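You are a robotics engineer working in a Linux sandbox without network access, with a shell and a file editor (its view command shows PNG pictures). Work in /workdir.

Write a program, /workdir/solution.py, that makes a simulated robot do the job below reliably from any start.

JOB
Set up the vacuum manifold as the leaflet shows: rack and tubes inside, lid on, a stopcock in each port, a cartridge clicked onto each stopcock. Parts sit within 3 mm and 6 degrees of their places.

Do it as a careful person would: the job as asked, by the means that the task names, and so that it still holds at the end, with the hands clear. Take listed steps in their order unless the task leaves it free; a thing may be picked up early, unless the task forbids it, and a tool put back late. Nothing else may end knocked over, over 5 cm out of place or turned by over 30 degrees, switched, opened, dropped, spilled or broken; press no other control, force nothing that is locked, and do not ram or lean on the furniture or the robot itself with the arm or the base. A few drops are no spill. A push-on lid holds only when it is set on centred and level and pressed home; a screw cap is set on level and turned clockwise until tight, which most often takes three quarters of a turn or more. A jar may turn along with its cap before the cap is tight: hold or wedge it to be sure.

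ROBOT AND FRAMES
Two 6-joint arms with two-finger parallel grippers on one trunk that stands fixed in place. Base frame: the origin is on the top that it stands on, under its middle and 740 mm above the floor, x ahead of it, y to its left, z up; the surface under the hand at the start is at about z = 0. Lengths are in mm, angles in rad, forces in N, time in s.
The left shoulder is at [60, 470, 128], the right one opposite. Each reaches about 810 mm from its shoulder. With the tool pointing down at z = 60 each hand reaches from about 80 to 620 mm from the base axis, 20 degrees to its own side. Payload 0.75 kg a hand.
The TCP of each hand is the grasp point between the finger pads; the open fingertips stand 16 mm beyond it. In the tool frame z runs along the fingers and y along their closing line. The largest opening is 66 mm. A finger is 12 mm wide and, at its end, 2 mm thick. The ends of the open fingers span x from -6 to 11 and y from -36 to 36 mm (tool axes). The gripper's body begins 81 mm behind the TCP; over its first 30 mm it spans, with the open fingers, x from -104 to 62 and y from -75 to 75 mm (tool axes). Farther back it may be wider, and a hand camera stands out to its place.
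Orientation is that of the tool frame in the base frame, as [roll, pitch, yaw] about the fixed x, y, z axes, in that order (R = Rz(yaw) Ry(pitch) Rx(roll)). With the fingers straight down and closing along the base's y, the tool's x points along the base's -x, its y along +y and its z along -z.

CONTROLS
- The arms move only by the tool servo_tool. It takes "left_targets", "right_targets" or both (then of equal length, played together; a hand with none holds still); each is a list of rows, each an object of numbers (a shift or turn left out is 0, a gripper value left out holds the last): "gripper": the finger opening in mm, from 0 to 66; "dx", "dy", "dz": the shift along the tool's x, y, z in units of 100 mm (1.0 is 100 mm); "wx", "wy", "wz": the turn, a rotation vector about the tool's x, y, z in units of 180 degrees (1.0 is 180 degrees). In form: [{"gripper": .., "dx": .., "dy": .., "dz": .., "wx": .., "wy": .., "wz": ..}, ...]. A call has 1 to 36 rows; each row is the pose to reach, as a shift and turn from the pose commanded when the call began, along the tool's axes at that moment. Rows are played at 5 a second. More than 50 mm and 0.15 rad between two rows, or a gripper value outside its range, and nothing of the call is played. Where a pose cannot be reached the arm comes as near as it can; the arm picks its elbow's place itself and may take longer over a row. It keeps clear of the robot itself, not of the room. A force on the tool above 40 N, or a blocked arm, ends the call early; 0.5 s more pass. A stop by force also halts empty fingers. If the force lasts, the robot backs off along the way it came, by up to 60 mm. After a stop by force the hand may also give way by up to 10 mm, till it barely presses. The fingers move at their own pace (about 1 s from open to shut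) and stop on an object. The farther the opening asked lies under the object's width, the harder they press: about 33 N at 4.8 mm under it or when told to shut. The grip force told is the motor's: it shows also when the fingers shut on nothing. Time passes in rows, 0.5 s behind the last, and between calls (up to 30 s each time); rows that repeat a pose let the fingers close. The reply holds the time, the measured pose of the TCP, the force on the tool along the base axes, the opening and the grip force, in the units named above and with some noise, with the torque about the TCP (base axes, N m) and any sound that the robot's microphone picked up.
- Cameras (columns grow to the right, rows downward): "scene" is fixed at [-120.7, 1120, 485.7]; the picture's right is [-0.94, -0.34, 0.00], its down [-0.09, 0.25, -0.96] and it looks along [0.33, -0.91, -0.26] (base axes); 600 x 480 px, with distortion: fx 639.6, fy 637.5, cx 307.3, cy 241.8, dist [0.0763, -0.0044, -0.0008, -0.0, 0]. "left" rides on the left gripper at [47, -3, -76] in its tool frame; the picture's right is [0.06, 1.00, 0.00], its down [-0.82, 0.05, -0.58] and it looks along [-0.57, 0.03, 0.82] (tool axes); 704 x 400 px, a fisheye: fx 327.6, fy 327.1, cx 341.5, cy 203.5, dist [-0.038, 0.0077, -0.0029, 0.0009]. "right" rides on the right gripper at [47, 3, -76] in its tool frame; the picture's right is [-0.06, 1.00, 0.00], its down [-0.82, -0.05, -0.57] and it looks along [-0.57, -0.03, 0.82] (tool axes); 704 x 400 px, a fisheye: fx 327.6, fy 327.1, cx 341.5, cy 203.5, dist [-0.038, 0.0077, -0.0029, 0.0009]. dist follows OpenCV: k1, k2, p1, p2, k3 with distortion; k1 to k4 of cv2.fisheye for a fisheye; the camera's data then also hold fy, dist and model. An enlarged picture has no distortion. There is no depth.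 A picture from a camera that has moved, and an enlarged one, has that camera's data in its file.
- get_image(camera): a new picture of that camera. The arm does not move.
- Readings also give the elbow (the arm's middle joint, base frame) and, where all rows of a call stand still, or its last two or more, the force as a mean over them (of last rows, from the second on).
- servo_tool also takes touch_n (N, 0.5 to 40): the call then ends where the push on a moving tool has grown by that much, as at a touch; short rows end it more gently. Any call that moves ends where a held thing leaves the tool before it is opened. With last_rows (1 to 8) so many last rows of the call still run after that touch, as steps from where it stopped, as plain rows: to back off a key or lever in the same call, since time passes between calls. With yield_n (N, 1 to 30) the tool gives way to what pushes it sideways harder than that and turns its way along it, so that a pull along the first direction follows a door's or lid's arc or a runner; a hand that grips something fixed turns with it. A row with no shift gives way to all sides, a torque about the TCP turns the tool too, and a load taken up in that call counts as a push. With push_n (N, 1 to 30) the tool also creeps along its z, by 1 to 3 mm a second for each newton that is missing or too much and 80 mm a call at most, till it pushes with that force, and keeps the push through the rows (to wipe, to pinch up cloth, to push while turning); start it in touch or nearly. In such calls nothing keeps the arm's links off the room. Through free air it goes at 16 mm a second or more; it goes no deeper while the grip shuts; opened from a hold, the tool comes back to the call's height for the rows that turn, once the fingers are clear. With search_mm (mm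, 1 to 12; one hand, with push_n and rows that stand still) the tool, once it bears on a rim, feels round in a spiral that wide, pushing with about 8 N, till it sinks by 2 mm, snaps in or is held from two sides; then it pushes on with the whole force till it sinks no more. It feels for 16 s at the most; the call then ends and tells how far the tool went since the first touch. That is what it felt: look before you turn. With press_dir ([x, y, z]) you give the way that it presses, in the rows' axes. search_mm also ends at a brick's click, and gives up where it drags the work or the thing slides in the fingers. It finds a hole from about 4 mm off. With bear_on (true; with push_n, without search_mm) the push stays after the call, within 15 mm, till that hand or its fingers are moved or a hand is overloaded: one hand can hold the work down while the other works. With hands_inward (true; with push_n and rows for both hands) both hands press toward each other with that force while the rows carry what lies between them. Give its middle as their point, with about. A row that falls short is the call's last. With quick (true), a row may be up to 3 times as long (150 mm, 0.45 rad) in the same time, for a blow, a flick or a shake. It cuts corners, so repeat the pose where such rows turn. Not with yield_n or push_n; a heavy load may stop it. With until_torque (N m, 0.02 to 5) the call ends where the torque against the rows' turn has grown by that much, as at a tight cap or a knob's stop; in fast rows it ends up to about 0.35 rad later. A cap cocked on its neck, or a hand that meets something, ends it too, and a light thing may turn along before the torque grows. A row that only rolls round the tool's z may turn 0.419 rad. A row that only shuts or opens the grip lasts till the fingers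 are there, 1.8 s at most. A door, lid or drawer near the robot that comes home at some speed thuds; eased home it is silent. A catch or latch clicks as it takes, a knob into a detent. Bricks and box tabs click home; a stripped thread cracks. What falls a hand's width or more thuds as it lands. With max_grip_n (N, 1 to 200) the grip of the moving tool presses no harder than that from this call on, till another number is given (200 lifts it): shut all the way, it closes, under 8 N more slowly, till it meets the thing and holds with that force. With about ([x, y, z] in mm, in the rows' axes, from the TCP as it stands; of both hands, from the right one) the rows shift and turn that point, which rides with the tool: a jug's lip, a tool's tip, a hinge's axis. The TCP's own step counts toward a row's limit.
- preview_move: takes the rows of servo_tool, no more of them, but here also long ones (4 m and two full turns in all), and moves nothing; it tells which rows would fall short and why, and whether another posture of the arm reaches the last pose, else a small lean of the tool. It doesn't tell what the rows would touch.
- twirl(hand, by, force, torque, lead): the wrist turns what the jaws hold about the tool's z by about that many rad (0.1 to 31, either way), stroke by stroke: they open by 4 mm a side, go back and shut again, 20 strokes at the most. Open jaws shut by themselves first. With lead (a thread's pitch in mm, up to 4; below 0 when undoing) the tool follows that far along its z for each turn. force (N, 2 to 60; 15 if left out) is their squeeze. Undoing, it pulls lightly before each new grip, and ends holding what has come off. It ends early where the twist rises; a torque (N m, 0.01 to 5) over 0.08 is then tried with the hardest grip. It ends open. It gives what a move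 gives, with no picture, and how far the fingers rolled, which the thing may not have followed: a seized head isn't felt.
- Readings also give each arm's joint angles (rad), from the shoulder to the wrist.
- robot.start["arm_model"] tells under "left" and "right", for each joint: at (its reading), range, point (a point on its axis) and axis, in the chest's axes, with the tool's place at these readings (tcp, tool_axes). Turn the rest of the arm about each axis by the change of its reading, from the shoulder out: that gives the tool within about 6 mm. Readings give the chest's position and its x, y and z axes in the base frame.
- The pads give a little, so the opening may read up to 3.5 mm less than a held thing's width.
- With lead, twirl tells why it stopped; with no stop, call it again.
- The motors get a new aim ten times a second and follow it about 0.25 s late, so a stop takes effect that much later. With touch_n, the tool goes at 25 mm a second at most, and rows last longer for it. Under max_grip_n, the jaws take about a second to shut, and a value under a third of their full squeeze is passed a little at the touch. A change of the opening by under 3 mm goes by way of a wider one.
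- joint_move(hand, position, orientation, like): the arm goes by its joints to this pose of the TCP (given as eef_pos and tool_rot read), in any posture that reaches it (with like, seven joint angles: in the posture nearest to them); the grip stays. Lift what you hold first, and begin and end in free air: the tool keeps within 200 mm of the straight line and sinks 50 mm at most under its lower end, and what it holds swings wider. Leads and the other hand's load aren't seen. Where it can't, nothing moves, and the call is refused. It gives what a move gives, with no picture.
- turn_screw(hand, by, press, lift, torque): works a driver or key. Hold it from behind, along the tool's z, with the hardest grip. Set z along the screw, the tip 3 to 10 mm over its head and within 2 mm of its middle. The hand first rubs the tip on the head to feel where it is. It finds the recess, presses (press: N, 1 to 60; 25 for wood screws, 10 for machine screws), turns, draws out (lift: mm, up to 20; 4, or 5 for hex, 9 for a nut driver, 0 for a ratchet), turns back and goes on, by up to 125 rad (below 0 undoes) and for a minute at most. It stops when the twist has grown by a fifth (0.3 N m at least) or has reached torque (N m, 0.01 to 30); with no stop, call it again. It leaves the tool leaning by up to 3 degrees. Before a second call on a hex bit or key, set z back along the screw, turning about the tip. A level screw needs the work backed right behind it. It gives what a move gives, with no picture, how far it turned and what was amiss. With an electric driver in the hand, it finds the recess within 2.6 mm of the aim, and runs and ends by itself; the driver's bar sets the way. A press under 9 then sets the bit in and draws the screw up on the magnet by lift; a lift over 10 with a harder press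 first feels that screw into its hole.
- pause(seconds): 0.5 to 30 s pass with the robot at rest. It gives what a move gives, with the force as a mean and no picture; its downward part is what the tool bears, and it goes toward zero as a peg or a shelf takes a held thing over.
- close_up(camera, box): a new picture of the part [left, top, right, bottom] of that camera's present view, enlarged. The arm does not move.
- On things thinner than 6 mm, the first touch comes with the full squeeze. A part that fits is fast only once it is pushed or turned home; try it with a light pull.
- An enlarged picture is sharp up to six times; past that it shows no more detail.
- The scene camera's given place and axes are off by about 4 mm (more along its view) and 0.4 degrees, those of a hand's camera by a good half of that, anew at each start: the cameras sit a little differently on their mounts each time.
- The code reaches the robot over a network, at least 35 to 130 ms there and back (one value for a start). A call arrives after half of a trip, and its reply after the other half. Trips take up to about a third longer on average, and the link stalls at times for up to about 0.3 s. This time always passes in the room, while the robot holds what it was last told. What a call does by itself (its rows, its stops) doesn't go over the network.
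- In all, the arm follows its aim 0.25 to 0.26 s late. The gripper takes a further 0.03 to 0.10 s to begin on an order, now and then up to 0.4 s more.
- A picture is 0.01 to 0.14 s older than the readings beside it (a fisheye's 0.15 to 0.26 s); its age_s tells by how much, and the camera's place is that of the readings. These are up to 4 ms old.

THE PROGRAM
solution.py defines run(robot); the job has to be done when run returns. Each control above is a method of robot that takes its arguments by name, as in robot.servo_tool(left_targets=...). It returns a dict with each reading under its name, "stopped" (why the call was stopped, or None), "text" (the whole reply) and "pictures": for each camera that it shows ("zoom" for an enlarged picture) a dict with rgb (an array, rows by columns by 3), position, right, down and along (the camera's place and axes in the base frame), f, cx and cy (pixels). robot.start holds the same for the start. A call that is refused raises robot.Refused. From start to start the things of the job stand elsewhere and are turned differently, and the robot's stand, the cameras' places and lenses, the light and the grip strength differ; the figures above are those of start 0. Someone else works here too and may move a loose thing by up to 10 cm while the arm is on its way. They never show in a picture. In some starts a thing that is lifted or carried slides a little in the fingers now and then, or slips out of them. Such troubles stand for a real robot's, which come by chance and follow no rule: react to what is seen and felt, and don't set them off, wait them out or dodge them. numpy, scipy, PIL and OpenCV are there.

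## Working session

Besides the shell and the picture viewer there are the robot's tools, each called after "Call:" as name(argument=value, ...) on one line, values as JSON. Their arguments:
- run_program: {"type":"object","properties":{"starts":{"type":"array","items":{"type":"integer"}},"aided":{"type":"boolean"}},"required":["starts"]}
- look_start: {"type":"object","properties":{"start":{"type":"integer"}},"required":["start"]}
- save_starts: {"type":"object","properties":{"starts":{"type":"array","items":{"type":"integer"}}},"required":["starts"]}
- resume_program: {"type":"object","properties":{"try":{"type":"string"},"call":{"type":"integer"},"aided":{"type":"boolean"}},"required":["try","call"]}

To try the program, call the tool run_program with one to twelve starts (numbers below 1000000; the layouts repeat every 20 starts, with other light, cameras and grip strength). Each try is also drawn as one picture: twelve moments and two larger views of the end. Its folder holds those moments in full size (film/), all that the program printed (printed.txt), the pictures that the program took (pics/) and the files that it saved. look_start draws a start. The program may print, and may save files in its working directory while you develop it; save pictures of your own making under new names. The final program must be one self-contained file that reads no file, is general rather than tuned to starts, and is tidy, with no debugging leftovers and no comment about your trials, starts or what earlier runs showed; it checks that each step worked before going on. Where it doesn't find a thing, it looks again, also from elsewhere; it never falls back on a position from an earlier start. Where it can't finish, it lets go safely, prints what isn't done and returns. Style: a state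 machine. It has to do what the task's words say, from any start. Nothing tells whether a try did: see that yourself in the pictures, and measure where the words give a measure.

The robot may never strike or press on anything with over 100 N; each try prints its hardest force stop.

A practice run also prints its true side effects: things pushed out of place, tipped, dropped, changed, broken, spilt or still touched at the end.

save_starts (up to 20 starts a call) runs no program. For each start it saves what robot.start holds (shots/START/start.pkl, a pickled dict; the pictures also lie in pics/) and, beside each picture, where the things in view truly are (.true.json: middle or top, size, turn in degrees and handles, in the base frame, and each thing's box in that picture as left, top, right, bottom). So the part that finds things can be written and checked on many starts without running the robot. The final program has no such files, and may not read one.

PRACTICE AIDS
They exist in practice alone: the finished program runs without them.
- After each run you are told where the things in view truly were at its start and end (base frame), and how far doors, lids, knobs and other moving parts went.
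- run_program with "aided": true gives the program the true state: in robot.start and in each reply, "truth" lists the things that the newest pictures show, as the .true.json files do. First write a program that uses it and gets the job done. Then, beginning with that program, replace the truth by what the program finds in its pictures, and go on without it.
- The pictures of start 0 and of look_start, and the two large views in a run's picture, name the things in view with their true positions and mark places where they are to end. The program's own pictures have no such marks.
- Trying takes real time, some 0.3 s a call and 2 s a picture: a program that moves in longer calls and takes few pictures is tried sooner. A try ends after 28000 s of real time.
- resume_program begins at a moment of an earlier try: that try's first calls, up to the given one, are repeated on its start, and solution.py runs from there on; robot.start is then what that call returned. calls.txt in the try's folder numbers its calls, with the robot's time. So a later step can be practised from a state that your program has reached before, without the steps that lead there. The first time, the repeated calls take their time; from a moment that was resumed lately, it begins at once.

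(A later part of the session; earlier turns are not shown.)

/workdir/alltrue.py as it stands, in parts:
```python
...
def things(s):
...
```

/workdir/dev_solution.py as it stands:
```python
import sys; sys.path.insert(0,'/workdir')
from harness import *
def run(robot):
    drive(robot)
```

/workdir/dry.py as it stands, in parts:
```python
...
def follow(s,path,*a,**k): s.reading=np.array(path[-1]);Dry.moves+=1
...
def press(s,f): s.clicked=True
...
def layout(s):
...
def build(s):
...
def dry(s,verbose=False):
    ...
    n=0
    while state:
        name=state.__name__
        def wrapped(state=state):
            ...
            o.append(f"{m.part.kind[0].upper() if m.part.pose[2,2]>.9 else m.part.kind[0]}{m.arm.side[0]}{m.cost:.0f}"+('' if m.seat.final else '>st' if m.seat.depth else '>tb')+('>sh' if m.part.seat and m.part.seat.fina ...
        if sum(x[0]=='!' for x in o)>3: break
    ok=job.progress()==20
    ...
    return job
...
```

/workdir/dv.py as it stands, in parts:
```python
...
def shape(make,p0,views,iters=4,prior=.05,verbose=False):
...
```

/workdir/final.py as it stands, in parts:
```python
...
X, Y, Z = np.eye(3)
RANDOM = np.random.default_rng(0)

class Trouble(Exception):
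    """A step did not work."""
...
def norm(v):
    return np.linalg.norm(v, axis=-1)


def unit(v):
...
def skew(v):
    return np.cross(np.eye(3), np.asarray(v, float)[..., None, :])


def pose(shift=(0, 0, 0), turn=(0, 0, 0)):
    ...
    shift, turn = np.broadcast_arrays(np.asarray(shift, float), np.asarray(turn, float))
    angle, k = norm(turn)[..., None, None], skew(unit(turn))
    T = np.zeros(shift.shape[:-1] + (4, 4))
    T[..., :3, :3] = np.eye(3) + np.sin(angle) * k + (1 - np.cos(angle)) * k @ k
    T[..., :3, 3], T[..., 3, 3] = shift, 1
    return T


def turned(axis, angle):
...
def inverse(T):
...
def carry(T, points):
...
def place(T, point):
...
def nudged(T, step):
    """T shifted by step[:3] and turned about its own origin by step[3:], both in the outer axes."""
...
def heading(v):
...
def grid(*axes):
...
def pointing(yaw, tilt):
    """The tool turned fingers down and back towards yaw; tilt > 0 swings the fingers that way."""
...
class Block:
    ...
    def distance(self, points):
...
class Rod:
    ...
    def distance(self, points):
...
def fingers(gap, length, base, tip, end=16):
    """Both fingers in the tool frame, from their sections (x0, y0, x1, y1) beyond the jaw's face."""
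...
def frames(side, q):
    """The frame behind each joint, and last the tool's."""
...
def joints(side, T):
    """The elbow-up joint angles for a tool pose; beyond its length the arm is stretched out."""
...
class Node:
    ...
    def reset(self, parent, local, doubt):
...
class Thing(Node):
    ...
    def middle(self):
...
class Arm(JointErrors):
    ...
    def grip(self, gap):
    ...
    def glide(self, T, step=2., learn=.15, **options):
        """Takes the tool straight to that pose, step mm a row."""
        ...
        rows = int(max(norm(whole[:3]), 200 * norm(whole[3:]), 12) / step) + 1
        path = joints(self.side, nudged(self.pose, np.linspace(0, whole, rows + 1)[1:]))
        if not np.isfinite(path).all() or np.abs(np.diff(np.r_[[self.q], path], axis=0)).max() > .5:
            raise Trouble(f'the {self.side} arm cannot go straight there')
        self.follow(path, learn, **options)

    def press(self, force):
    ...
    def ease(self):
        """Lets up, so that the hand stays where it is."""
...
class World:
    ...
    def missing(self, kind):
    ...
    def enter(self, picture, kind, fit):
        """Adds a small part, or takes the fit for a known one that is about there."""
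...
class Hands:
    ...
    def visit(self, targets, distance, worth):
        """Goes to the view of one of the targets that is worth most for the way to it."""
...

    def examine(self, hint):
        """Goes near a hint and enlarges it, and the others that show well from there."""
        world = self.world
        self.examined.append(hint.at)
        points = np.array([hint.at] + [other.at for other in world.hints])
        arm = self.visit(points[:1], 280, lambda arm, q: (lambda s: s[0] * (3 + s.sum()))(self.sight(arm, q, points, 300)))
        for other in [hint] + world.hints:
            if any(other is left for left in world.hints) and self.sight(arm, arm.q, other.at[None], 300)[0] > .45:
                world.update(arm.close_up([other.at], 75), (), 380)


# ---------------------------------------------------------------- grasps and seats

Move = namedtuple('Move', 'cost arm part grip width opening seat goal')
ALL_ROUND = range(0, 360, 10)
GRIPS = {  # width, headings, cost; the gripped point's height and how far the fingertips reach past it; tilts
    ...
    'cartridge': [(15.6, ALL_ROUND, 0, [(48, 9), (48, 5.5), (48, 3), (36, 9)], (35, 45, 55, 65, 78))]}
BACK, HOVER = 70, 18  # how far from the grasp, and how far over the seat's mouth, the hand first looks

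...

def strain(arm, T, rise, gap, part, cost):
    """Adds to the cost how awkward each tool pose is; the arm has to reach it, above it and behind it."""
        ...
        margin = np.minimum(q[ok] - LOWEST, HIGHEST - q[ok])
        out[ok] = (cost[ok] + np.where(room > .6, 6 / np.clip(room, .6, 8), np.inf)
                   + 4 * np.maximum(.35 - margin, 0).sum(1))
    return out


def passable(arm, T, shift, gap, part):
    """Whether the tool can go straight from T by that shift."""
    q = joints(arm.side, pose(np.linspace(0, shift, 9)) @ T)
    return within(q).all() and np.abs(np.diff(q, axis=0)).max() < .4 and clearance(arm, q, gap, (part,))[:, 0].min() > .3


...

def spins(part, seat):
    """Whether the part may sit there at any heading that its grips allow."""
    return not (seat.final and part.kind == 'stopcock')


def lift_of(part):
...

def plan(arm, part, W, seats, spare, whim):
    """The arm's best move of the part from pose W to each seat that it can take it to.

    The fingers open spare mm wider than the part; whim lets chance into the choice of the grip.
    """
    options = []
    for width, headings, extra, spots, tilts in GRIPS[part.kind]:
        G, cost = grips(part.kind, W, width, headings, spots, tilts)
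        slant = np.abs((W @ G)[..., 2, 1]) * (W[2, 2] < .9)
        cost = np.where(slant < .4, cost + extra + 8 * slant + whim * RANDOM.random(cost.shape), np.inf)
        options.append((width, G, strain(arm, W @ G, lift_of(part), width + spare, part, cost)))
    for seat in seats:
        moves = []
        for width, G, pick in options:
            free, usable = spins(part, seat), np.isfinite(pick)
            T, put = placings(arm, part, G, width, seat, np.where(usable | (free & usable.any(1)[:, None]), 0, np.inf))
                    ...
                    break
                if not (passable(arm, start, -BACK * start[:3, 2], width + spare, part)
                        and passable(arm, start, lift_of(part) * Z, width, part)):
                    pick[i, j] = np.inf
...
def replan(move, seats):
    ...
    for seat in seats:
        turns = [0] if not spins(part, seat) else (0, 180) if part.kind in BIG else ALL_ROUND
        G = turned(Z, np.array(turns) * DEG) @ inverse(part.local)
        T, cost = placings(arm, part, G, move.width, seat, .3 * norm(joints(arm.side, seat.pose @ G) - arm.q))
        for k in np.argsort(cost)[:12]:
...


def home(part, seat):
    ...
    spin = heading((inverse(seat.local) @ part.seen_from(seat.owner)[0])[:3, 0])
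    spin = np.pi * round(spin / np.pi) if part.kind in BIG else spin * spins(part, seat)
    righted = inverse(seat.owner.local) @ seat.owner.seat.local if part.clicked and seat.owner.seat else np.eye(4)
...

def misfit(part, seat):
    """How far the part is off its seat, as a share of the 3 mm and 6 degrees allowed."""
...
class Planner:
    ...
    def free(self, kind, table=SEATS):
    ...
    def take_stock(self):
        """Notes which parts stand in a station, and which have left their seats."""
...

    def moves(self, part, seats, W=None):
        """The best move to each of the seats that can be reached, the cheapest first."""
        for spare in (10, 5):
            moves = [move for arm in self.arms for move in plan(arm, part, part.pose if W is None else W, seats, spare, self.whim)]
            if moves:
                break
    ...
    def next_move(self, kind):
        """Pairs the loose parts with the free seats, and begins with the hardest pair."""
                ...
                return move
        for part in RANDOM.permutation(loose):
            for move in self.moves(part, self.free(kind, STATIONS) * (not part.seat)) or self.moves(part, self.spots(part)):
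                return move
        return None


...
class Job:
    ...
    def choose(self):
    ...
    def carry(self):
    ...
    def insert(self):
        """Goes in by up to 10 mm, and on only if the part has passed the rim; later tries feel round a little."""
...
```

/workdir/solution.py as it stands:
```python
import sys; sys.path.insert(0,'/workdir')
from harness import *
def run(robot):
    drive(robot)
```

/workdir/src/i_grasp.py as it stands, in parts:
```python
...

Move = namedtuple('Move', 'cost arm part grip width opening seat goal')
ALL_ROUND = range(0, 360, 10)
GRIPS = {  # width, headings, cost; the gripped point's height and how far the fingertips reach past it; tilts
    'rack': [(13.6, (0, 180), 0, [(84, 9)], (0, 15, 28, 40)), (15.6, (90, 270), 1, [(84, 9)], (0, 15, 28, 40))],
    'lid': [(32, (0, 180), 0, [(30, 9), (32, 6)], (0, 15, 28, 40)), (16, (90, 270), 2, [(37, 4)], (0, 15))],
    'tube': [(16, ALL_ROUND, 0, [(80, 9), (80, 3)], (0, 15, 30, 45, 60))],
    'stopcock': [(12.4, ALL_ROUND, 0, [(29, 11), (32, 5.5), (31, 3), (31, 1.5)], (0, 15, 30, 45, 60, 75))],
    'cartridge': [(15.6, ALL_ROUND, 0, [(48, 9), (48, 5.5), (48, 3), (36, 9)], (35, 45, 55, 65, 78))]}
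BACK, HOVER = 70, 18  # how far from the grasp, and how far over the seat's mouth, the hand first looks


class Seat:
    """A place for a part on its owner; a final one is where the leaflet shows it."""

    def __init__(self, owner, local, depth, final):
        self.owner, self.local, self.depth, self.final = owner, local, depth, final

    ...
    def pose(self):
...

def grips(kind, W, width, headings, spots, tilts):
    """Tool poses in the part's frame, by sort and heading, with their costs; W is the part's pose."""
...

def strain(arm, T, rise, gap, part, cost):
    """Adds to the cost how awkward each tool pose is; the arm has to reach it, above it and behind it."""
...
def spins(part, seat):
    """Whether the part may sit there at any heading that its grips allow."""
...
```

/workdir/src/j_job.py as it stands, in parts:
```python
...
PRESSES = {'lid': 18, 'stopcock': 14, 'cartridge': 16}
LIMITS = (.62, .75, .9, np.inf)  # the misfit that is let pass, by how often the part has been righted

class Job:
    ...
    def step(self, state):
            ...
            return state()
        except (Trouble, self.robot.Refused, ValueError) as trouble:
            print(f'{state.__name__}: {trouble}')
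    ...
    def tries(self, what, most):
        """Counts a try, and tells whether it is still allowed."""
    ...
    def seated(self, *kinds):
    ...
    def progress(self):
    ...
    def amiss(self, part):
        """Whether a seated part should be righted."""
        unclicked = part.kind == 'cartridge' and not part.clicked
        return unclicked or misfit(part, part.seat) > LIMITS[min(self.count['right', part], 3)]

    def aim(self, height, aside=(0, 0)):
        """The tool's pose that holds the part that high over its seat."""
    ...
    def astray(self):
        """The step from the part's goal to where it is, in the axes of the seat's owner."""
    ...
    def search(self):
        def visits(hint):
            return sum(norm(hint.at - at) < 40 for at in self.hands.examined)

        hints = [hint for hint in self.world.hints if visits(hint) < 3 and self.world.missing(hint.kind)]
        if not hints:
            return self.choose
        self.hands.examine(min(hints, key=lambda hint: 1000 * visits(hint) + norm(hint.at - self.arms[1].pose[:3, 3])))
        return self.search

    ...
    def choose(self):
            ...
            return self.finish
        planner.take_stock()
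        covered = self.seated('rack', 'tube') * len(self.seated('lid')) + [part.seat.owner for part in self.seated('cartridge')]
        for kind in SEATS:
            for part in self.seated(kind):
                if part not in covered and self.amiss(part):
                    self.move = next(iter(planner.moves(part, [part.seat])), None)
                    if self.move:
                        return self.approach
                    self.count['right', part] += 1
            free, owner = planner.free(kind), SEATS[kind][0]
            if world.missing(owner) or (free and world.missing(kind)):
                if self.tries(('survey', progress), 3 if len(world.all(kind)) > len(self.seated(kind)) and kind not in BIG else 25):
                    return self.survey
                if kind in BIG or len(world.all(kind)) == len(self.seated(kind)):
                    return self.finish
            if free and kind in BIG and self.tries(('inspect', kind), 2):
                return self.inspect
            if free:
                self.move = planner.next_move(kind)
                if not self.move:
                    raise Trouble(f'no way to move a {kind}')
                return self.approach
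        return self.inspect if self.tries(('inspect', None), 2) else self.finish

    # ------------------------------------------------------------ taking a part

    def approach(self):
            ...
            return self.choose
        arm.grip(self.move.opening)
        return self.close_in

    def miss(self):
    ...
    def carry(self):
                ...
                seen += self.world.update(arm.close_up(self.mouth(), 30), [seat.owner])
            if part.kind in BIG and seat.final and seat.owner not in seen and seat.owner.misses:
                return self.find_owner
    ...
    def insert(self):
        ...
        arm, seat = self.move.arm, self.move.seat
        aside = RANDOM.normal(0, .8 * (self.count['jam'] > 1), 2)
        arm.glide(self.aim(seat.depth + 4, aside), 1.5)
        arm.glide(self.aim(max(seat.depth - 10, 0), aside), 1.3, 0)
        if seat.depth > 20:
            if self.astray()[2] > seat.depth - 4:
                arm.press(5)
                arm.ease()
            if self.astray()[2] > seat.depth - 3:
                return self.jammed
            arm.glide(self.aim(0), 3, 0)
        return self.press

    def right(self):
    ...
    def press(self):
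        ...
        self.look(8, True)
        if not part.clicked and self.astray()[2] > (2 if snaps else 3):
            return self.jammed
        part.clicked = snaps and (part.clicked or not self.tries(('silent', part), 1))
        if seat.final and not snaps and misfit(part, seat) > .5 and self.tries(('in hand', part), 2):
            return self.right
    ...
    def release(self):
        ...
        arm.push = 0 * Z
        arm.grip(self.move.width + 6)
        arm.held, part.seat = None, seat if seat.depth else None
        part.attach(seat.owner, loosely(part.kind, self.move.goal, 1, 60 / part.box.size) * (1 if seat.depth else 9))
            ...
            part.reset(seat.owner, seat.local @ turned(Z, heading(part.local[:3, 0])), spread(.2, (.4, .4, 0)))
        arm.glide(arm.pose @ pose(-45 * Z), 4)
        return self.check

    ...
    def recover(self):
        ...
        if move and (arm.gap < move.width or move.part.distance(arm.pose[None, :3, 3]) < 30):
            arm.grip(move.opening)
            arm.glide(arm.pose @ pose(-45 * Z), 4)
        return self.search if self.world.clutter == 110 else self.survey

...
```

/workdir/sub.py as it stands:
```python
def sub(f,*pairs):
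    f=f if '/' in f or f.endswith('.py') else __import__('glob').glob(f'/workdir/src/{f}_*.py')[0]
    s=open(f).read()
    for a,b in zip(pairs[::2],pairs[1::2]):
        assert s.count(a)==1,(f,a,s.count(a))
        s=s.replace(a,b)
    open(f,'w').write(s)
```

```bash
cd /workdir; cat > /tmp/e1.py <<'E'
from sub import sub
s=open('/workdir/src/i_grasp.py').read()
a=s.index("Move = namedtuple");b=s.index("BACK, HOVER")
s=s[:a]+'''Move = namedtuple('Move', 'cost arm part grip width opening seat goal')
Grip = namedtuple('Grip', 'width spots tilts cost on turns', defaults=(0, np.eye(4), True))
ANY_TILT = range(0, 170, 15)
GRIPS = {  # spots: the gripped point's height, and how far the fingertips reach past it; turns: it fits at any spin
    'rack': [Grip(13.6, [(84, 9)], (0, 15, 28, 40)), Grip(15.6, [(84, 9)], (0, 15, 28, 40), 1, turned(Z, 90 * DEG))],
    'lid': [Grip(32, [(30, 9), (32, 6)], (0, 15, 28, 40)), Grip(16, [(37, 4)], (0, 15), 2, turned(Z, 90 * DEG))],
    'tube': [Grip(16, [(80, 9), (80, 3)], (0, 15, 30, 45, 60))],
    'stopcock': [Grip(12.4, [(29, 11), (32, 5.5), (31, 3), (31, 1.5)], (0, 15, 30, 45, 60, 75))],
    'cartridge': [Grip(15.6, [(48, 9), (48, 5.5), (48, 3), (36, 9)], (35, 45, 55, 65, 78))]}
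RESCUES = {  # good enough to take a part out of a tight place
    'tube': [Grip(16, grid((10, 45, 80), (2, 5.5)), ANY_TILT)],
    'stopcock': [Grip(12.4, grid((28, 32, 36), (1.5, 4)), ANY_TILT), Grip(5.8, grid((1, 4), (1.5, 4)), ANY_TILT, 2),
                 Grip(36.9, grid([0], (2, 5.5)), [0], 1, pose(18.4 * Z, 90 * DEG * X)),
                 *(Grip(21.4, grid([18], (2, 5.5)), ANY_TILT, 1, pose(-3.2 * Y, yaw * Z), False) for yaw in (0, np.pi))],
    'cartridge': [Grip(15.6, grid((11, 26, 42, 60), (2, 5.5)), ANY_TILT), Grip(4.3, grid([1], (1.5, 4)), ANY_TILT, 3)]}
'''+s[b:]
a=s.index("def grips(");b=s.index("def strain(")
s=s[:a]+'''def spins(kind):
    """The turns about its own axis at which a part is tried."""
    return turned(Z, np.arange(0, 360, 180 if kind in BIG else 10) * DEG)


def grips(kind, W, grip):
    """Tool poses in the part's frame, by sort and spin, with their costs; W is the part's pose."""
    height, reach, tilt = np.array([(*spot, tilt * DEG) for spot in grip.spots
                                    for tilt in np.union1d(grip.tilts, np.negative(grip.tilts))]).T[..., None]
    level = turned(Z, heading(W[2]) * (W[2, 2] < .9 and grip.turns))  # on a lying part the fingers close level
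    G = level @ spins(kind) @ grip.on @ pose(height[..., None] * Z) @ pointing(0, tilt) @ pose((reach[..., None] - 16) * Z - 3 * X)
    corners = [solid.corners for solid in SHAPES[kind]]
    points = carry(inverse(G), np.concatenate(corners + [(ends + np.roll(ends, 8, 0)) / 2 for ends in corners])).reshape(-1, 3)
    swept = fingers(grip.width + .6, 64, (-27, 1.8, 23, 36), (-3, 0, 10, 12))
    touch = np.min([finger.distance(points - 1.5 * Z) for finger in swept], 0).reshape(*G.shape[:2], -1).min(2) < 0
    touch[:, 1:] |= not grip.turns
    return G, np.where(touch, np.inf, grip.cost + 8 / (reach + 1) + np.minimum(np.abs(tilt), 1.4) ** 2)


'''+s[b:]
open('/workdir/src/i_grasp.py','w').write(s)
E
cp src/i_grasp.py /tmp/i_old.py; python /tmp/e1.py; python - <<'E'
import re
exec(open('/workdir/dv.py').read())
new=grips;G_new=GRIPS
ns=dict(globals());exec(open('/tmp/i_old.py').read(),ns)
for kind in GRIPS:
  for W in (np.eye(4),turned(Y,90*DEG)@turned(Z,.3)):
    if kind in BIG and W[2,2]<.5: continue
    for g,o in zip(GRIPS[kind],ns['GRIPS'][kind]):
        G,c=grips(kind,W,g);G0,c0=ns['grips'](kind,W,o[0],o[1],o[3],o[4])
        print(kind,np.abs(G-G0).max().round(3),np.isfinite(c).sum(),np.isfinite(c0).sum(),(np.isfinite(c)&np.isfinite(c0)).sum(),c.size)
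for kind in RESCUES:
    print(kind,[(int(np.isfinite(c).sum()),c.size) for G,c in (grips(kind,np.eye(4),g) for g in RESCUES[kind])])
E
```

```text
Traceback (most recent call last):
  File "<stdin>", line 9, in <module>
  File "/workdir/src/i_grasp.py", line 44, in grips
    G = level @ spins(kind) @ grip.on @ pose(height[..., None] * Z) @ pointing(0, tilt) @ pose((reach[..., None] - 16) * Z - 3 * X)
                ~~~~~^^^^^^
TypeError: spins() missing 1 required positional argument: 'seat'
```

```bash
cd /workdir; cat > /tmp/e2.py <<'E'
from sub import sub
sub('i','''def spins(part, seat):
    """Whether the part may sit there at any heading that its grips allow."""''','''def any_spin(part, seat):
    """Whether the part may sit there at any of its spins."""''',
'''def plan(arm, part, W, seats, spare, whim):
    """The arm's best move of the part from pose W to each seat that it can take it to.

    The fingers open spare mm wider than the part; whim lets chance into the choice of the grip.
    """
    options = []
    for width, headings, extra, spots, tilts in GRIPS[part.kind]:
        G, cost = grips(part.kind, W, width, headings, spots, tilts)
        slant = np.abs((W @ G)[..., 2, 1]) * (W[2, 2] < .9)
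        cost = np.where(slant < .4, cost + extra + 8 * slant + whim * RANDOM.random(cost.shape), np.inf)
        options.append((width, G, strain(arm, W @ G, lift_of(part), width + spare, part, cost)))
''','''def plan(arm, part, W, seats, manner, whim):
    """The arm's best move of the part from pose W to each seat that it can take it to; whim lets chance choose."""
    options, spare = [], manner.spare
    for grip in manner.grips.get(part.kind, ()):
        G, cost = grips(part.kind, W, grip)
        slant = np.abs((W @ G)[..., 2, 1]) * (W[2, 2] < .9)
        cost = np.where((slant < manner.slant) & ((W @ G)[..., 2, 2] < 0), cost + 8 * slant + whim * RANDOM.random(cost.shape), np.inf)
        options.append((grip.width, G, strain(arm, W @ G, lift_of(part), grip.width + spare, part, cost, manner.room)))
''',
'free, usable = spins(part, seat)','free, usable = any_spin(part, seat)',
'''                if not (passable(arm, start, -BACK * start[:3, 2], width + spare, part)
                        and passable(arm, start, lift_of(part) * Z, width, part)):''',
'''                if not (passable(arm, start, -BACK * start[:3, 2], width + spare, part, manner.room)
                        and passable(arm, start, lift_of(part) * Z, width, part, manner.room)):''',
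'def strain(arm, T, rise, gap, part, cost):','def strain(arm, T, rise, gap, part, cost, least=.6):',
'''        out[ok] = (cost[ok] + np.where(room > .6, 6 / np.clip(room, .6, 8), np.inf)
''','''        out[ok] = (cost[ok] + np.where(room > least, 6 / np.clip(room, .6, 8) + 5 * np.maximum(.6 - room, 0), np.inf)
''',
'def passable(arm, T, shift, gap, part):','def passable(arm, T, shift, gap, part, least=.6):',
'[:, 0].min() > .3','[:, 0].min() > least - .3',
'''        turns = [0] if not spins(part, seat) else (0, 180) if part.kind in BIG else ALL_ROUND
        G = turned(Z, np.array(turns) * DEG) @ inverse(part.local)
''','''        G = spins(part.kind)[:None if any_spin(part, seat) else 1] @ inverse(part.local)
''',
'else spin * spins(part, seat)','else spin * any_spin(part, seat)',
'BACK, HOVER =','''Manner = namedtuple('Manner', 'grips spare slant room')  # spare: how much wider than the part the fingers open
USUAL = Manner(GRIPS, 10, .4, .6), Manner(GRIPS, 5, .4, .6)
DARING = Manner(RESCUES, 7, .5, .6), Manner(RESCUES, 4, .6, -1), Manner(RESCUES, 3, .7, -3)
BACK, HOVER =''',
'''    def moves(self, part, seats, W=None):
        """The best move to each of the seats that can be reached, the cheapest first."""
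        for spare in (10, 5):
            moves = [move for arm in self.arms for move in plan(arm, part, part.pose if W is None else W, seats, spare, self.whim)]
''','''    def moves(self, part, seats, W=None, manners=USUAL):
        """The best move to each of the seats that can be reached, the cheapest first."""
        for manner in manners:
            moves = [move for arm in self.arms for move in plan(arm, part, part.pose if W is None else W, seats, manner, self.whim)]
''',
'''        for part in RANDOM.permutation(loose):
            for move in self.moves(part, self.free(kind, STATIONS) * (not part.seat)) or self.moves(part, self.spots(part)):
                return move
        return None''','''        for part in RANDOM.permutation(loose):
            for move in (self.moves(part, self.free(kind, STATIONS) * (not part.seat))
                         or self.moves(part, self.spots(part)[:6], None, USUAL + DARING)):
                return move
        return None''')
E
PYTHONPATH=. python /tmp/e2.py; python - <<'E'
import re
exec(open('/workdir/dv.py').read())
new=grips;G_new=GRIPS
ns=dict(globals());exec(open('/tmp/i_old.py').read(),ns)
for kind in GRIPS:
  for W in (np.eye(4),turned(Y,90*DEG)@turned(Z,.3)):
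    if kind in BIG and W[2,2]<.5: continue
    for g,o in zip(GRIPS[kind],ns['GRIPS'][kind]):
        G,c=grips(kind,W,g);G0,c0=ns['grips'](kind,W,o[0],o[1],o[3],o[4])
        print(kind,np.abs(G-G0).max().round(3),np.isfinite(c).sum(),np.isfinite(c0).sum(),(np.isfinite(c)&np.isfinite(c0)).sum(),c.size)
for kind in RESCUES:
    print(kind,[(int(np.isfinite(c).sum()),c.size) for G,c in (grips(kind,np.eye(4),g) for g in RESCUES[kind])])
E
```

```text
rack 0.0 14 14 14 14
rack 0.0 14 14 14 14
lid 0.0 28 28 28 28
lid 0.0 6 6 6 6
tube 0.0 648 648 648 648
tube 0.0 648 648 648 648
stopcock 0.0 1110 1058 1058 1584
stopcock 0.0 1102 1064 1064 1584
cartridge 0.0 1172 976 976 1440
cartridge 0.0 1168 1048 1048 1440
tube [(4968, 4968)]
stopcock [(3024, 4968), (1198, 3312), (72, 72), (46, 1656), (46, 1656)]
cartridge [(5388, 6624), (364, 1656)]
```

```bash
cd /workdir; cat > /tmp/e3.py <<'E'
from sub import sub
sub('i','fingers(grip.width + .6, 64, (-27, 1.8, 23, 36), (-3, 0, 10, 12))','fingers(grip.width + .2, 64, (-27, 0, 23, 36), (-3, 0, 10, 12))')
sub('e','''        path = joints(self.side, nudged(self.pose, np.linspace(0, whole, rows + 1)[1:]))
        if not np.isfinite(path).all() or np.abs(np.diff(np.r_[[self.q], path], axis=0)).max() > .5:
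            raise Trouble(f'the {self.side} arm cannot go straight there')
        self.follow(path, learn, **options)
''','''        path = np.unwrap(joints(self.side, nudged(self.pose, np.linspace(0, whole, rows + 1))), axis=0)
        if np.abs(np.diff(path, axis=0)).max() > .5:
            raise Trouble(f'the {self.side} arm cannot go straight there')
        self.follow(np.clip(path[1:], LOWEST - .1, HIGHEST + .04), learn, **options)

    def back_off(self, gap):
        """Opens the fingers that far and draws them back."""
        self.grip(gap)
        self.glide(self.pose @ pose(-45 * Z), 4)
''')
sub('h','''        self.examined.append(hint.at)
        points = np.array([hint.at] + [other.at for other in world.hints])
        arm = self.visit(points[:1], 280, lambda arm, q: (lambda s: s[0] * (3 + s.sum()))(self.sight(arm, q, points, 300)))
''','''        points = np.array([hint.at] + [other.at for other in world.hints])
        stale = unit([Z] + [old.eye - old.at for old in self.visits(hint)])

        def worth(arm, q):
            sight, eye = self.sight(arm, q, points, 300), place(frames(arm.side, q)[6], arm.mount[:3, 3])
            return sight[0] * (3 + sight.sum()) * min(norm(stale - unit(eye - hint.at)).min(), .55)

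        self.examined.append(hint)
        arm = self.visit(points[:1], 280, worth)
        self.examined[-1] = hint._replace(eye=arm.lens.pose[:3, 3])
''','''    def examine(self, hint):
        """Goes near a hint and enlarges it, and the others that show well from there."""''','''    def visits(self, hint):
        return [old for old in self.examined if old.kind == hint.kind and norm(old.at - hint.at) < 35]

    def examine(self, hint):
        """Enlarges a hint from a new, slanting side, and the others that show well from there."""''')
sub('j','except (Trouble, self.robot.Refused, ValueError) as trouble:','except Exception as trouble:',
'''        def visits(hint):
            return sum(norm(hint.at - at) < 40 for at in self.hands.examined)

        hints = [hint for hint in self.world.hints if visits(hint) < 3 and self.world.missing(hint.kind)]
        if not hints:
            return self.choose
        self.hands.examine(min(hints, key=lambda hint: 1000 * visits(hint) + norm(hint.at - self.arms[1].pose[:3, 3])))
''','''        visits, most = self.hands.visits, 3 + self.count['survey', self.progress()] // 2
        hints = [hint for hint in self.world.hints if len(visits(hint)) < most and self.world.missing(hint.kind)]
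        if not hints:
            return self.choose
        self.hands.examine(min(hints, key=lambda hint: 1000 * len(visits(hint)) + norm(hint.at - self.arms[1].pose[:3, 3])))
''',
'''        unclicked = part.kind == 'cartridge' and not part.clicked
        return unclicked or misfit(part, part.seat) > LIMITS[min(self.count['right', part], 3)]
''','''        unclicked = part.kind == 'cartridge' and not part.clicked
        return unclicked or misfit(part, part.seat) > LIMITS[min(self.count['right', part] + (part.kind in GUIDED), 3)]
''',
'''LIMITS = (.62''','''GUIDED = ('tube', 'lid')  # once down, these have next to no play
LIMITS = (.62''')
s=open('/workdir/src/j_job.py').read()
a=s.index("        planner.take_stock()");b=s.index("    # ------------------------------------------------------------ taking a part")
s=s[:a]+'''        planner.take_stock()
        kind = next((kind for kind in SEATS if len(self.seated(kind)) < COUNTS[kind]), None)
        if kind and (world.missing(SEATS[kind][0]) or len(world.all(kind)) == len(self.seated(kind)) or kind in BIG and world.missing(kind)):
            return self.survey if self.tries(('survey', progress), 25) else self.finish
        if kind in (*BIG, None) and self.tries(('inspect', kind), 2):
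            return self.inspect
        covered = self.seated('rack', 'tube') * len(self.seated('lid')) + [part.seat.owner for part in self.seated('cartridge')]
        covered += self.seated('rack') * (kind == 'tube')
        for part in self.seated(*SEATS):
            if part not in covered and self.amiss(part):
                self.move = next(iter(planner.moves(part, [part.seat])), None)
                if self.move:
                    return self.approach
                self.count['right', part] += 1
        if not kind:
            return self.finish
        self.move = planner.next_move(kind)
        if self.move:
            return self.approach
        if world.missing(kind) and self.tries(('survey', progress), 8):
            return self.survey
        raise Trouble(f'no way to move a {kind}')

'''+s[b:]
open('/workdir/src/j_job.py','w').write(s)
sub('j','''if part.kind in BIG and seat.final and seat.owner not in seen and seat.owner.misses:''',
'''if part.kind in BIG and seat.final and seat.owner.misses and not any(seat.owner in (thing, thing.parent) for thing in seen):''',
'''        aside = RANDOM.normal(0, .8 * (self.count['jam'] > 1), 2)
        arm.glide(self.aim(seat.depth + 4, aside), 1.5)
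        arm.glide(self.aim(max(seat.depth - 10, 0), aside), 1.3, 0)
        if seat.depth > 20:
            if self.astray()[2] > seat.depth - 4:
                arm.press(5)
                arm.ease()
            if self.astray()[2] > seat.depth - 3:
                return self.jammed
            arm.glide(self.aim(0), 3, 0)
        return self.press
''','''        for peck in range(1 + 3 * (self.count['jam'] > 0)):
            aside = turned(Z, 2.1 * peck + 2.4 * self.count['jam'])[:2, 0] * (peck > 0) * min(.8 + .2 * self.count['jam'], 2)
            arm.glide(self.aim(seat.depth + 4, aside), 1.5)
            arm.glide(self.aim(max(seat.depth - 10, 0), aside), 1.3, 0)
            if self.astray()[2] > seat.depth - 4.5:
                arm.press(5)
                arm.ease()
            if self.astray()[2] < seat.depth - 3:
                if seat.depth > 20:
                    arm.glide(self.aim(0), 3, 0)
                return self.press
        return self.jammed
''',
'''self.astray()[2] > (2 if snaps else 3):''','''self.astray()[2] > (2 if snaps else 3 if seat.final else seat.depth / 2):''',
'''if seat.final and not snaps and misfit(part, seat) > .5 and''','''if seat.final and not snaps and misfit(part, seat) > (.75 if part.kind in GUIDED else .5) and''',
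'''        arm.grip(self.move.width + 6)
        arm.held''','''        arm.grip(self.move.width + 6)
        arm.held''',
'''        arm.glide(arm.pose @ pose(-45 * Z), 4)
        return self.check''','''        arm.back_off(self.move.width + 6)
        return self.check''',
'''            arm.grip(move.opening)
            arm.glide(arm.pose @ pose(-45 * Z), 4)
''','''            arm.back_off(move.opening)
''','''        arm.grip(self.move.opening)
        arm.glide(arm.pose @ pose(-45 * Z), 4)
''','''        arm.back_off(self.move.opening)
''')
sub('e','''        self.grip(gap)
        self.glide(self.pose @''','''        if abs(self.gap - gap) > 2:
            self.grip(gap)
        self.glide(self.pose @''')
E
PYTHONPATH=. python /tmp/e3.py; export OMP_NUM_THREADS=1; (timeout 570 python dry.py v 3 4 7 0 > /tmp/d1.txt 2>&1 &) ; timeout 560 python dry.py v 1 2 5 8 > /tmp/d2.txt 2>&1; sleep 5; cat /tmp/d1.txt /tmp/d2.txt
```

```text
3 OK 154 Rl3 Tl5 Tl3 Tl3 Tl2 Tl2 Tl2 Lr3 sl7 Sl3 Sr2 Sl3 Sr3 sr27>tb sr5>st Sr3 cr20 cr15 cr8 cr10 cr7>tb cr6 cr15>tb cl6
1 OK 93 Rl3 Tl5 Tl3 Tl3 Tl2 Tl2 Tl2 Lr3 Sr3 Sr3 Sl3 Sr3 Sl4 Sr3 cl9 cr5 cr7 cr6 cr7 cr13>tb cr6
2 OK 166 Rl4 Tl4 Tl3 Tl3 Tl3 Tl3 Tl3 Lr2 sr11 Sr3 Sr3 Sr3 sr10>tb sr10>tb sl6>tb sr16 sr6>tb sr5>tb sl14>tb sl9 cl6 cr14 cl4 cr10 cr12 cr8
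Traceback (most recent call last):
  File "/workdir/dry.py", line 51, in wrapped
    try: return state()
                ~~~~~^^
  File "/workdir/src/j_job.py", line 78, in survey
    self.hands.survey()
    ~~~~~~~~~~~~~~~~~^^
  File "/workdir/src/h_eye.py", line 77, in survey
    self.scan(arm)
    ~~~~~~~~~^^^^^
  File "/workdir/src/h_eye.py", line 86, in scan
    self.world.discover(picture)
    ~~~~~~~~~~~~~~~~~~~^^^^^^^^^
  File "/workdir/src/f_world.py", line 172, in discover
    back, free = inverse(picture.arm.lens.pose), picture.free
                         ^^^^^^^^^^^
AttributeError: 'NoneType' object has no attribute 'arm'
```

```bash
cd /workdir; python - <<'E'
from dry import *
for s in (0,1,2,3,4,5,7,8):
    L=layout(s);print(s,Counter(k for k,T in L).values(),[(k[:6],*T[:2,3].round().astype(int).tolist(),int(heading(T[:3,0])/DEG)) for k,T in L if k in BIG])
    print('   ',[(*T[:3,3].round().astype(int).tolist(),int(np.arccos(T[2,2])/DEG)) for k,T in L if k=='stopcock'])
for s in range(20):
    L=layout(s);print(s,[(k[:4],*T[:2,3].round().astype(int).tolist(),int(heading(T[:3,0])/DEG)) for k,T in L if k in ('tank','lid')],end=' ')
E
```

```text
0 dict_values([1, 6, 1, 1, 1, 1, 1, 5, 6]) [('tube t', 268, 276, -2), ('rack', 172, 280, -92), ('lid', 199, -279, 90), ('tank', 292, 16, -86), ('leafle', 487, 16, -89), ('parts ', 299, -279, 0)]
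    [(411, -465, -1, 0), (454, -147, -1, 1), (573, -363, -5, 0), (455, -9, 1, 0), (189, -92, 0, 0)]
1 dict_values([1, 6, 1, 1, 1, 1, 1, 5, 6]) [('tube t', 348, 269, 1), ('lid', 247, -279, 90), ('rack', 157, 3, -78), ('tank', 346, -3, -86), ('leafle', 532, -3, -89), ('parts ', 349, -279, 0)]
    [(319, -282, 3, 0), (447, -123, -3, 0), (490, -331, 5, 0), (241, -31, -1, 0), (455, 42, 2, 2)]
2 dict_values([1, 6, 1, 1, 1, 1, 1, 6, 5]) [('tube t', 346, 268, 0), ('parts ', 344, -280, 0), ('rack', 249, 270, -90), ('leafle', 530, -5, -90), ('lid', 244, -281, 89), ('tank', 190, -77, -174)]
    [(442, -466, -1, 0), (331, -245, 48, 177), (418, -29, -5, 0), (481, -37, -2, 0), (154, -306, 4, 87)]
3 dict_values([1, 6, 1, 1, 1, 1, 1, 6, 5]) [('tube t', 331, 263, -7), ('parts ', 345, -283, 0), ('rack', 235, 276, -97), ('tank', 345, -8, -90), ('lid', 244, -282, -90), ('leafle', 533, -19, -91)]
    [(519, -533, -2, 1), (503, -247, 5, 89), (432, -134, -2, 1), (218, 42, -2, 0), (248, -1, -4, 7)]
4 dict_values([1, 6, 1, 1, 1, 1, 1, 6, 6]) [('tube t', 280, 249, -6), ('parts ', 342, -281, 0), ('lid', 242, -278, 89), ('tank', 334, -2, -173), ('rack', 182, 261, -96), ('leafle', 530, -3, -90)]
    [(405, -303, 3, 0), (513, -395, 19, 118), (323, -152, 0, 0), (415, -98, 4, 13), (491, -23, 0, 1), (119, -132, -8, 1)]
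5 dict_values([1, 6, 1, 1, 1, 1, 5, 4]) [('tube t', 276, 269, -2), ('parts ', 294, -278, 0), ('rack', 180, 275, 87), ('lid', 193, -279, 90), ('leafle', 481, -12, -88)]
    [(173, -19, 0, 0), (114, -11, 0, 0), (120, -206, 1, 6), (73, -216, -2, 0)]
7 dict_values([1, 6, 1, 1, 1, 1, 1, 6, 6]) [('tube t', 350, 269, 0), ('parts ', 349, -280, 0), ('rack', 254, 269, -89), ('lid', 248, -280, -89), ('leafle', 532, -7, -90), ('tank', 239, 11, -60)]
    [(550, -424, 0, 0), (501, -235, 4, 0), (374, -66, 2, 0), (434, -159, 14, 106), (489, -127, -1, 0), (476, 99, 0, 1)]
8 dict_values([1, 6, 1, 1, 1, 1, 1, 5, 5]) [('tube t', 372, 226, -4), ('parts ', 402, -326, 0), ('rack', 276, 235, -94), ('leafle', 583, -52, -89), ('lid', 301, -328, -89), ('tank', 422, -22, -17)]
    [(445, -409, 9, 90), (377, -193, 1, 0), (173, -278, -2, 2), (243, 54, -3, 0), (317, -176, -13, 6)]
0 [('lid', 199, -279, 90), ('tank', 292, 16, -86)] 1 [('lid', 247, -279, 90), ('tank', 346, -3, -86)] 2 [('lid', 244, -281, 89), ('tank', 190, -77, -174)] 3 [('tank', 345, -8, -90), ('lid', 244, -282, -90)] 4 [('lid', 242, -278, 89), ('tank', 334, -2, -173)] 5 [('lid', 193, -279, 90)] 6 [('tank', 474, -48, 100), ('lid', 328, -335, 92)] 7 [('lid', 248, -280, -89), ('tank', 239, 11, -60)] 8 [('lid', 301, -328, -89), ('tank', 422, -22, -17)] 9 [('tank', 249, -7, -66), ('lid', 195, -280, -89)] 10 [('tank', 345, -5, -89), ('lid', 245, -280, -89)] 11 [('tank', 345, -5, -89), ('lid', 245, -280, -89)] 12 [('tank', 287, -33, 15), ('lid', 245, -330, -89)] 13 [('tank', 332, 13, -93), ('lid', 245, -280, -89)] 14 [('tank', 264, -21, 165), ('lid', 245, -280, -89)] 15 [('tank', 254, -64, -175), ('lid', 278, -313, -89)] 16 [('tank', 205, 5, -69), ('lid', 241, -273, -89)] 17 [('tank', 314, 17, -86), ('lid', 195, -280, -89)] 18 [('tank', 191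, 3, -108), ('lid', 145, -280, -89)] 19 [('tank', 214, 2, 165), ('lid', 245, -280, -89)] 
```

```bash
cd /workdir; cat alltrue.py | head -40; python - <<'E'
from alltrue import things
import numpy as np
for s in range(20):
    T=things(s)
    print(s,'S',[(*np.round(t['centre']).astype(int).tolist(),int(t['tilt'])) for t in T if t['name']=='stopcock'],'C',[(*np.round(t['centre']).astype(int).tolist(),int(t['tilt'])) for t in T if 'cartr' in t['name']])
E
```

```text
import json,pickle
def things(s):
    T={}
    for c in ('scene','left','right'):
        for t in json.load(open(f'/workdir/shots/{s}/pics/000_{c}.true.json'))['things']:
            T[(t['name'],tuple(t['centre']))]=t
    return list(T.values())
if __name__=='__main__':
  for s in range(20):
    d=pickle.load(open(f'/workdir/shots/{s}/start.pkl','rb'))
    p=d['pictures']['scene']
    print('==',s,p['position'],p['f'],p['rgb'].shape,d['pictures']['left']['f'],d['left_eef_pos'],d['right_eef_pos'])
    by={}
    for t in things(s): by.setdefault(t['name'],[]).append(t)
    for n,l in by.items():
        print('  ',n,l[0]['size'],' '.join('(%d,%d,%d|%d,%d)'%(*t['centre'],t['yaw'],t['tilt']) for t in l))
0 S [(430, 72, 19, 0), (405, -465, 19, 0), (454, -10, 19, 0), (568, -374, 19, 0), (191, -94, 19, 0), (445, -149, 19, 0)] C [(49, -107, 9, 88)]
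1 S [(451, 46, 19, 0), (76, -149, 19, 0), (447, -127, 19, 0), (241, -36, 19, 0), (321, -284, 23, 0), (485, -334, 23, 0)] C [(446, 109, 9, 88)]
2 S [(482, -42, 19, 0), (420, -30, 19, 0), (138, -303, 5, 90), (131, -284, 19, 0), (332, -249, 23, 0), (447, -467, 19, 0)] C [(416, 39, 9, 88)]
3 S [(214, 46, 19, 0), (485, -241, 9, 90), (251, -3, 19, 0), (432, -129, 19, 0), (349, -148, 19, 0)] C [(604, -295, 9, 88), (433, -16, 8, 88)]
4 S [(120, -135, 19, 0), (531, -397, 12, 122), (411, -96, 19, 0), (487, -26, 19, 0), (406, -301, 23, 0), (322, -156, 19, 0)] C [(405, -242, 12, 88)]
5 S [(120, -13, 19, 0), (423, -22, 19, 0), (434, -112, 19, 0), (73, -213, 19, 0), (174, -15, 19, 0), (120, -212, 19, 0)] C [(378, -270, 41, 0)]
6 S [(361, -151, 19, 0), (226, -312, 19, 0), (467, -519, 19, 0), (195, -265, 19, 0), (502, -539, 19, 0), (563, -460, 19, 0)] C [(322, -122, 9, 88)]
7 S [(475, 100, 19, 0), (546, -429, 19, 0), (491, -128, 19, 0), (418, -149, 12, 105), (368, -68, 19, 0), (498, -240, 23, 0)] C [(461, -59, 9, 88)]
8 S [(456, -411, 9, 90), (166, -278, 19, 0), (315, -181, 19, 0), (247, 52, 19, 0), (376, -199, 19, 0), (474, -317, 23, 0)] C [(540, -323, 12, 88)]
9 S [(546, -285, 19, 0), (466, -465, 19, 0), (358, 12, 19, 0), (432, -175, 9, 90), (274, -282, 23, 0), (367, -72, 19, 0)] C [(277, -237, 12, 88)]
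10 S [(490, -343, 23, 0), (248, 44, 19, 0), (97, -59, 19, 0), (319, -482, 19, 0), (563, -253, 19, 0), (476, -272, 23, 0)] C [(406, -140, 8, 88)]
11 S [(414, -242, 23, 0), (176, 77, 19, 0), (333, -148, 19, 0), (477, -92, 19, 0), (407, -142, 19, 0), (499, -382, 23, 0)] C [(216, -73, 9, 88)]
12 S [(561, -531, 19, 0), (518, -344, 19, 0), (395, -164, 19, 0), (403, -411, 23, 0), (97, -283, 19, 0), (256, -502, 19, 0)] C [(316, -323, 13, 88)]
13 S [(249, -142, 19, 0), (314, -199, 23, 0), (205, -18, 19, 0), (330, -235, 23, 0), (431, -46, 19, 0), (663, -280, 19, 0)] C [(537, -303, 9, 88)]
14 S [(285, -435, 19, 0), (417, -144, 19, 0), (487, -20, 19, 0), (391, -193, 23, 0), (521, -343, 19, 0), (392, -250, 11, 90)] C [(86, -225, 9, 88)]
15 S [(530, -542, 19, 0), (365, -379, 23, 0), (474, -252, 23, 0), (406, -56, 19, 0), (669, -334, 19, 0), (488, -508, 19, 0)] C [(476, -41, 9, 88)]
16 S [(431, -44, 19, 0), (384, 66, 19, 0), (332, -343, 23, 0), (398, -252, 9, 90), (541, -382, 19, 0), (278, -416, 19, 0)] C [(411, -110, 8, 88)]
17 S [(189, 35, 19, 0), (434, -173, 23, 0), (425, 49, 19, 0), (477, -436, 19, 0), (93, -226, 7, 90), (276, -228, 23, 0)] C [(284, -430, 8, 88)]
18 S [(556, -276, 19, 0), (327, -25, 19, 0), (324, 60, 19, 0), (347, -523, 19, 0), (395, -249, 23, 0), (7, -294, 19, 0)] C [(290, -358, 12, 88)]
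19 S [(451, -40, 19, 0), (487, -220, 23, 0), (420, -53, 19, 0), (316, -331, 23, 0), (553, -338, 19, 0), (239, -111, 19, 0)] C [(465, 37, 9, 88)]
```

```bash
cd /workdir; cat /tmp/d1.txt; pgrep -f dry.py; cat > /tmp/e4.py <<'E'
from sub import sub
sub('f','''        fit = max(fits, key=lambda fit: fit.merit)
        return self.enter(''','''        fit = max(fits, key=lambda fit: fit.merit * (1 + .08 * (lens.pose @ fit.M)[2, 2] * (kind not in ROUND)))
        return self.enter(''',
'''    tilt = np.where(RANDOM.random(n) < .15, 0,''','''    tilt = np.where(RANDOM.random(n) < (.1 if kind in ROUND else .25), 0,''')
E
PYTHONPATH=. python /tmp/e4.py
```

```text
3 OK 154 Rl3 Tl5 Tl3 Tl3 Tl2 Tl2 Tl2 Lr3 sl7 Sl3 Sr2 Sl3 Sr3 sr27>tb sr5>st Sr3 cr20 cr15 cr8 cr10 cr7>tb cr6 cr15>tb cl6
8357
8359
```

```bash
cd /workdir; export OMP_NUM_THREADS=1; cat > /tmp/p1.py <<'E'
import sys;sys.path.insert(0,'/workdir')
from dry import *
import cProfile,pstats
job=build(4);w=job.world
for k,n in(('rack',1),('tube',6),('lid',1)):
    for p,s in zip(w.all(k),job.planner.free(k)): p.reset(s.owner,s.local,0);p.seat=s
part=[p for p in w.all('stopcock') if p.pose[2,2]<.5][0]
print([(t.kind,t.middle.round()) for t in w.things if norm(t.middle-part.middle)<90],part.pose)
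P=job.planner
def go():
    for name,seats,man in(('direct',P.free('stopcock'),USUAL),('st',P.free('stopcock',STATIONS),USUAL),('d0',P.spots(part)[:6],DARING[:1]),('d1',P.spots(part)[:6],DARING[1:2]),('d2',P.spots(part)[:6],DARING[2:])):
        t=time.process_time();m=P.moves(part,seats,None,man);print(name,round(time.process_time()-t,1),[(round(x.cost),x.width) for x in m[:4]])
    t=time.process_time();m=P.next_move('stopcock');print(time.process_time()-t,m.cost)
cProfile.run('go()','/tmp/prof');pstats.Stats('/tmp/prof').sort_stats('cumtime').print_stats(16)
E
timeout 500 python /tmp/p1.py 2>&1 | cut -c1-150
```

```text
[('cartridge', array([ 508., -370.,   19.])), ('stopcock', array([ 528., -396.,    8.]))] [[   0.09    0.47    0.88  512.88]
 [   1.     -0.04   -0.07 -394.67]
 [   0.      0.88   -0.48   19.42]
 [   0.      0.      0.      1.  ]]
direct 0.9 []
st 0.7 []
d0 4.8 [(8, 5.8), (8, 5.8), (8, 5.8), (10, 5.8)]
d1 5.6 [(8, 5.8), (9, 5.8), (9, 5.8), (9, 5.8)]
d2 6.0 [(8, 5.8), (11, 5.8), (12, 5.8), (12, 12.4)]
7.660007357999998 4.224613015306693
Tue Dec 22 05:22:43 2026    /tmp/prof

         3371571 function calls (3364254 primitive calls) in 26.685 seconds

   Ordered by: cumulative time
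   List reduced from 212 to 16 due to restriction <16>

   ncalls  tottime  percall  cumtime  percall filename:lineno(function)
        1    0.000    0.000   26.685   26.685 {built-in method builtins.exec}
        1    0.000    0.000   26.684   26.684 <string>:1(<module>)
        1    0.000    0.000   26.684   26.684 /tmp/p1.py:10(go)
       13    0.001    0.000   26.589    2.045 /workdir/src/i_grasp.py:191(moves)
       89    0.155    0.002   26.588    0.299 /workdir/src/i_grasp.py:96(plan)
      476    0.289    0.001   11.867    0.025 /workdir/src/i_grasp.py:56(strain)
      416    0.162    0.000   11.708    0.028 /workdir/src/i_grasp.py:75(placings)
      510    1.698    0.003    9.112    0.018 /workdir/src/g_plan.py:29(clearance)
     1852    1.221    0.001    8.140    0.004 /workdir/src/b_mod.py:110(joints)
        1    0.000    0.000    7.868    7.868 /workdir/src/i_grasp.py:212(next_move)
     9552    2.593    0.000    7.432    0.001 /workdir/src/a_geo.py:41(pose)
      424    0.038    0.000    6.677    0.016 /workdir/src/i_grasp.py:69(passable)
       60    0.736    0.012    6.150    0.103 /workdir/src/i_grasp.py:42(grips)
     3944    0.038    0.000    5.483    0.001 /workdir/src/a_geo.py:51(turned)
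     7899    3.889    0.000    4.607    0.001 /workdir/src/a_geo.py:138(distance)
      102    0.007    0.000    3.411    0.033 /workdir/src/i_grasp.py:83(insertable)
```

```bash
cd /workdir; export OMP_NUM_THREADS=1; cat > /tmp/e5.py <<'E'
from sub import sub
sub('dry.py',"        if sum(x[0]=='!' for x in o)>3: break","        if sum(x[0]=='!' for x in o)>3 or len(o)>34 or time.process_time()-t0>250: break")
sub('a','''    angle, k = norm(turn)[..., None, None], skew(unit(turn))
    T = np.zeros(shift.shape[:-1] + (4, 4))
    T[..., :3, :3] = np.eye(3) + np.sin(angle) * k + (1 - np.cos(angle)) * k @ k
''','''    angle, axis = norm(turn)[..., None, None], unit(turn)
    T = np.zeros(shift.shape[:-1] + (4, 4))
    T[..., :3, :3] = (np.cos(angle) * np.eye(3) + np.sin(angle) * skew(axis)
                      + (1 - np.cos(angle)) * axis[..., None] * axis[..., None, :])
''','''    return np.cross(np.eye(3), np.asarray(v, float)[..., None, :])''','''    return (np.asarray(v, float) @ CROSS).reshape(*np.shape(v), 3)''',
'RANDOM =','CROSS = np.cross(np.eye(3), np.eye(3)[:, None]).reshape(3, 9)\nRANDOM =',
'''    return np.linalg.norm(v, axis=-1)''','''    return np.sqrt(np.einsum('...i,...i->...', v, v))''')
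E
PYTHONPATH=. python /tmp/e5.py; python -c "
from dv import *
v=np.random.rand(5,3);print(np.abs(skew(v)-np.cross(np.eye(3),v[:,None])).max(),np.abs(pose(turn=v[0])[:3,:3]-cv2.Rodrigues(v[0])[0]).max(),norm([3,4]))"
(timeout 570 python dry.py v 4 7 > /tmp/d1.txt 2>&1 &) ; timeout 560 python dry.py v 0 8 > /tmp/d2.txt 2>&1; while pgrep -f "python dry" >/dev/null; do sleep 2; done 2>/dev/null & sleep 60; cat /tmp/d1.txt /tmp/d2.txt
```

```text
0.0 7.956968417488497e-13 5.0
4 OK 196 Rl4 Tl3 Tl3 Tl3 Tl2 Tl2 Tl2 Lr2 Sr4 Sr3 Sr3 Sr3 Sr3 sr8>tb sr5 cr11 cr11 cr8>tb cr6>tb cl6 cr7>tb cl6 cr7>tb cr8 cr6>tb cl9
0 OK 62 Rl2 Tl3 Tl3 Tl2 Tl2 Tl2 Tl2 Lr3 sr8 Sr3 Sr3 Sl3 Sr3 Sl3 cr22 cr19 cr8 cr9 cr9 cr7
8 OK 136 Rl5 Tl14 Tl9 Tl5 Tl3 Tl3 Tl2 Lr3 sr9 Sr4 Sr3 Sr3 Sl3 sr10>tb sl6>tb sl6 cr8 cr7 cr5 cr5 cr6>tb cl5 cr7>tb cr6
```

```bash
cd /workdir; pkill -f "pgrep" ; pkill -f dry.py; cat /tmp/d1.txt | tail -1; cp dev_solution.py solution.py
```

```text
4 OK 196 Rl4 Tl3 Tl3 Tl3 Tl2 Tl2 Tl2 Lr2 Sr4 Sr3 Sr3 Sr3 Sr3 sr8>tb sr5 cr11 cr11 cr8>tb cr6>tb cl6 cr7>tb cl6 cr7>tb cr8 cr6>tb cl9
```

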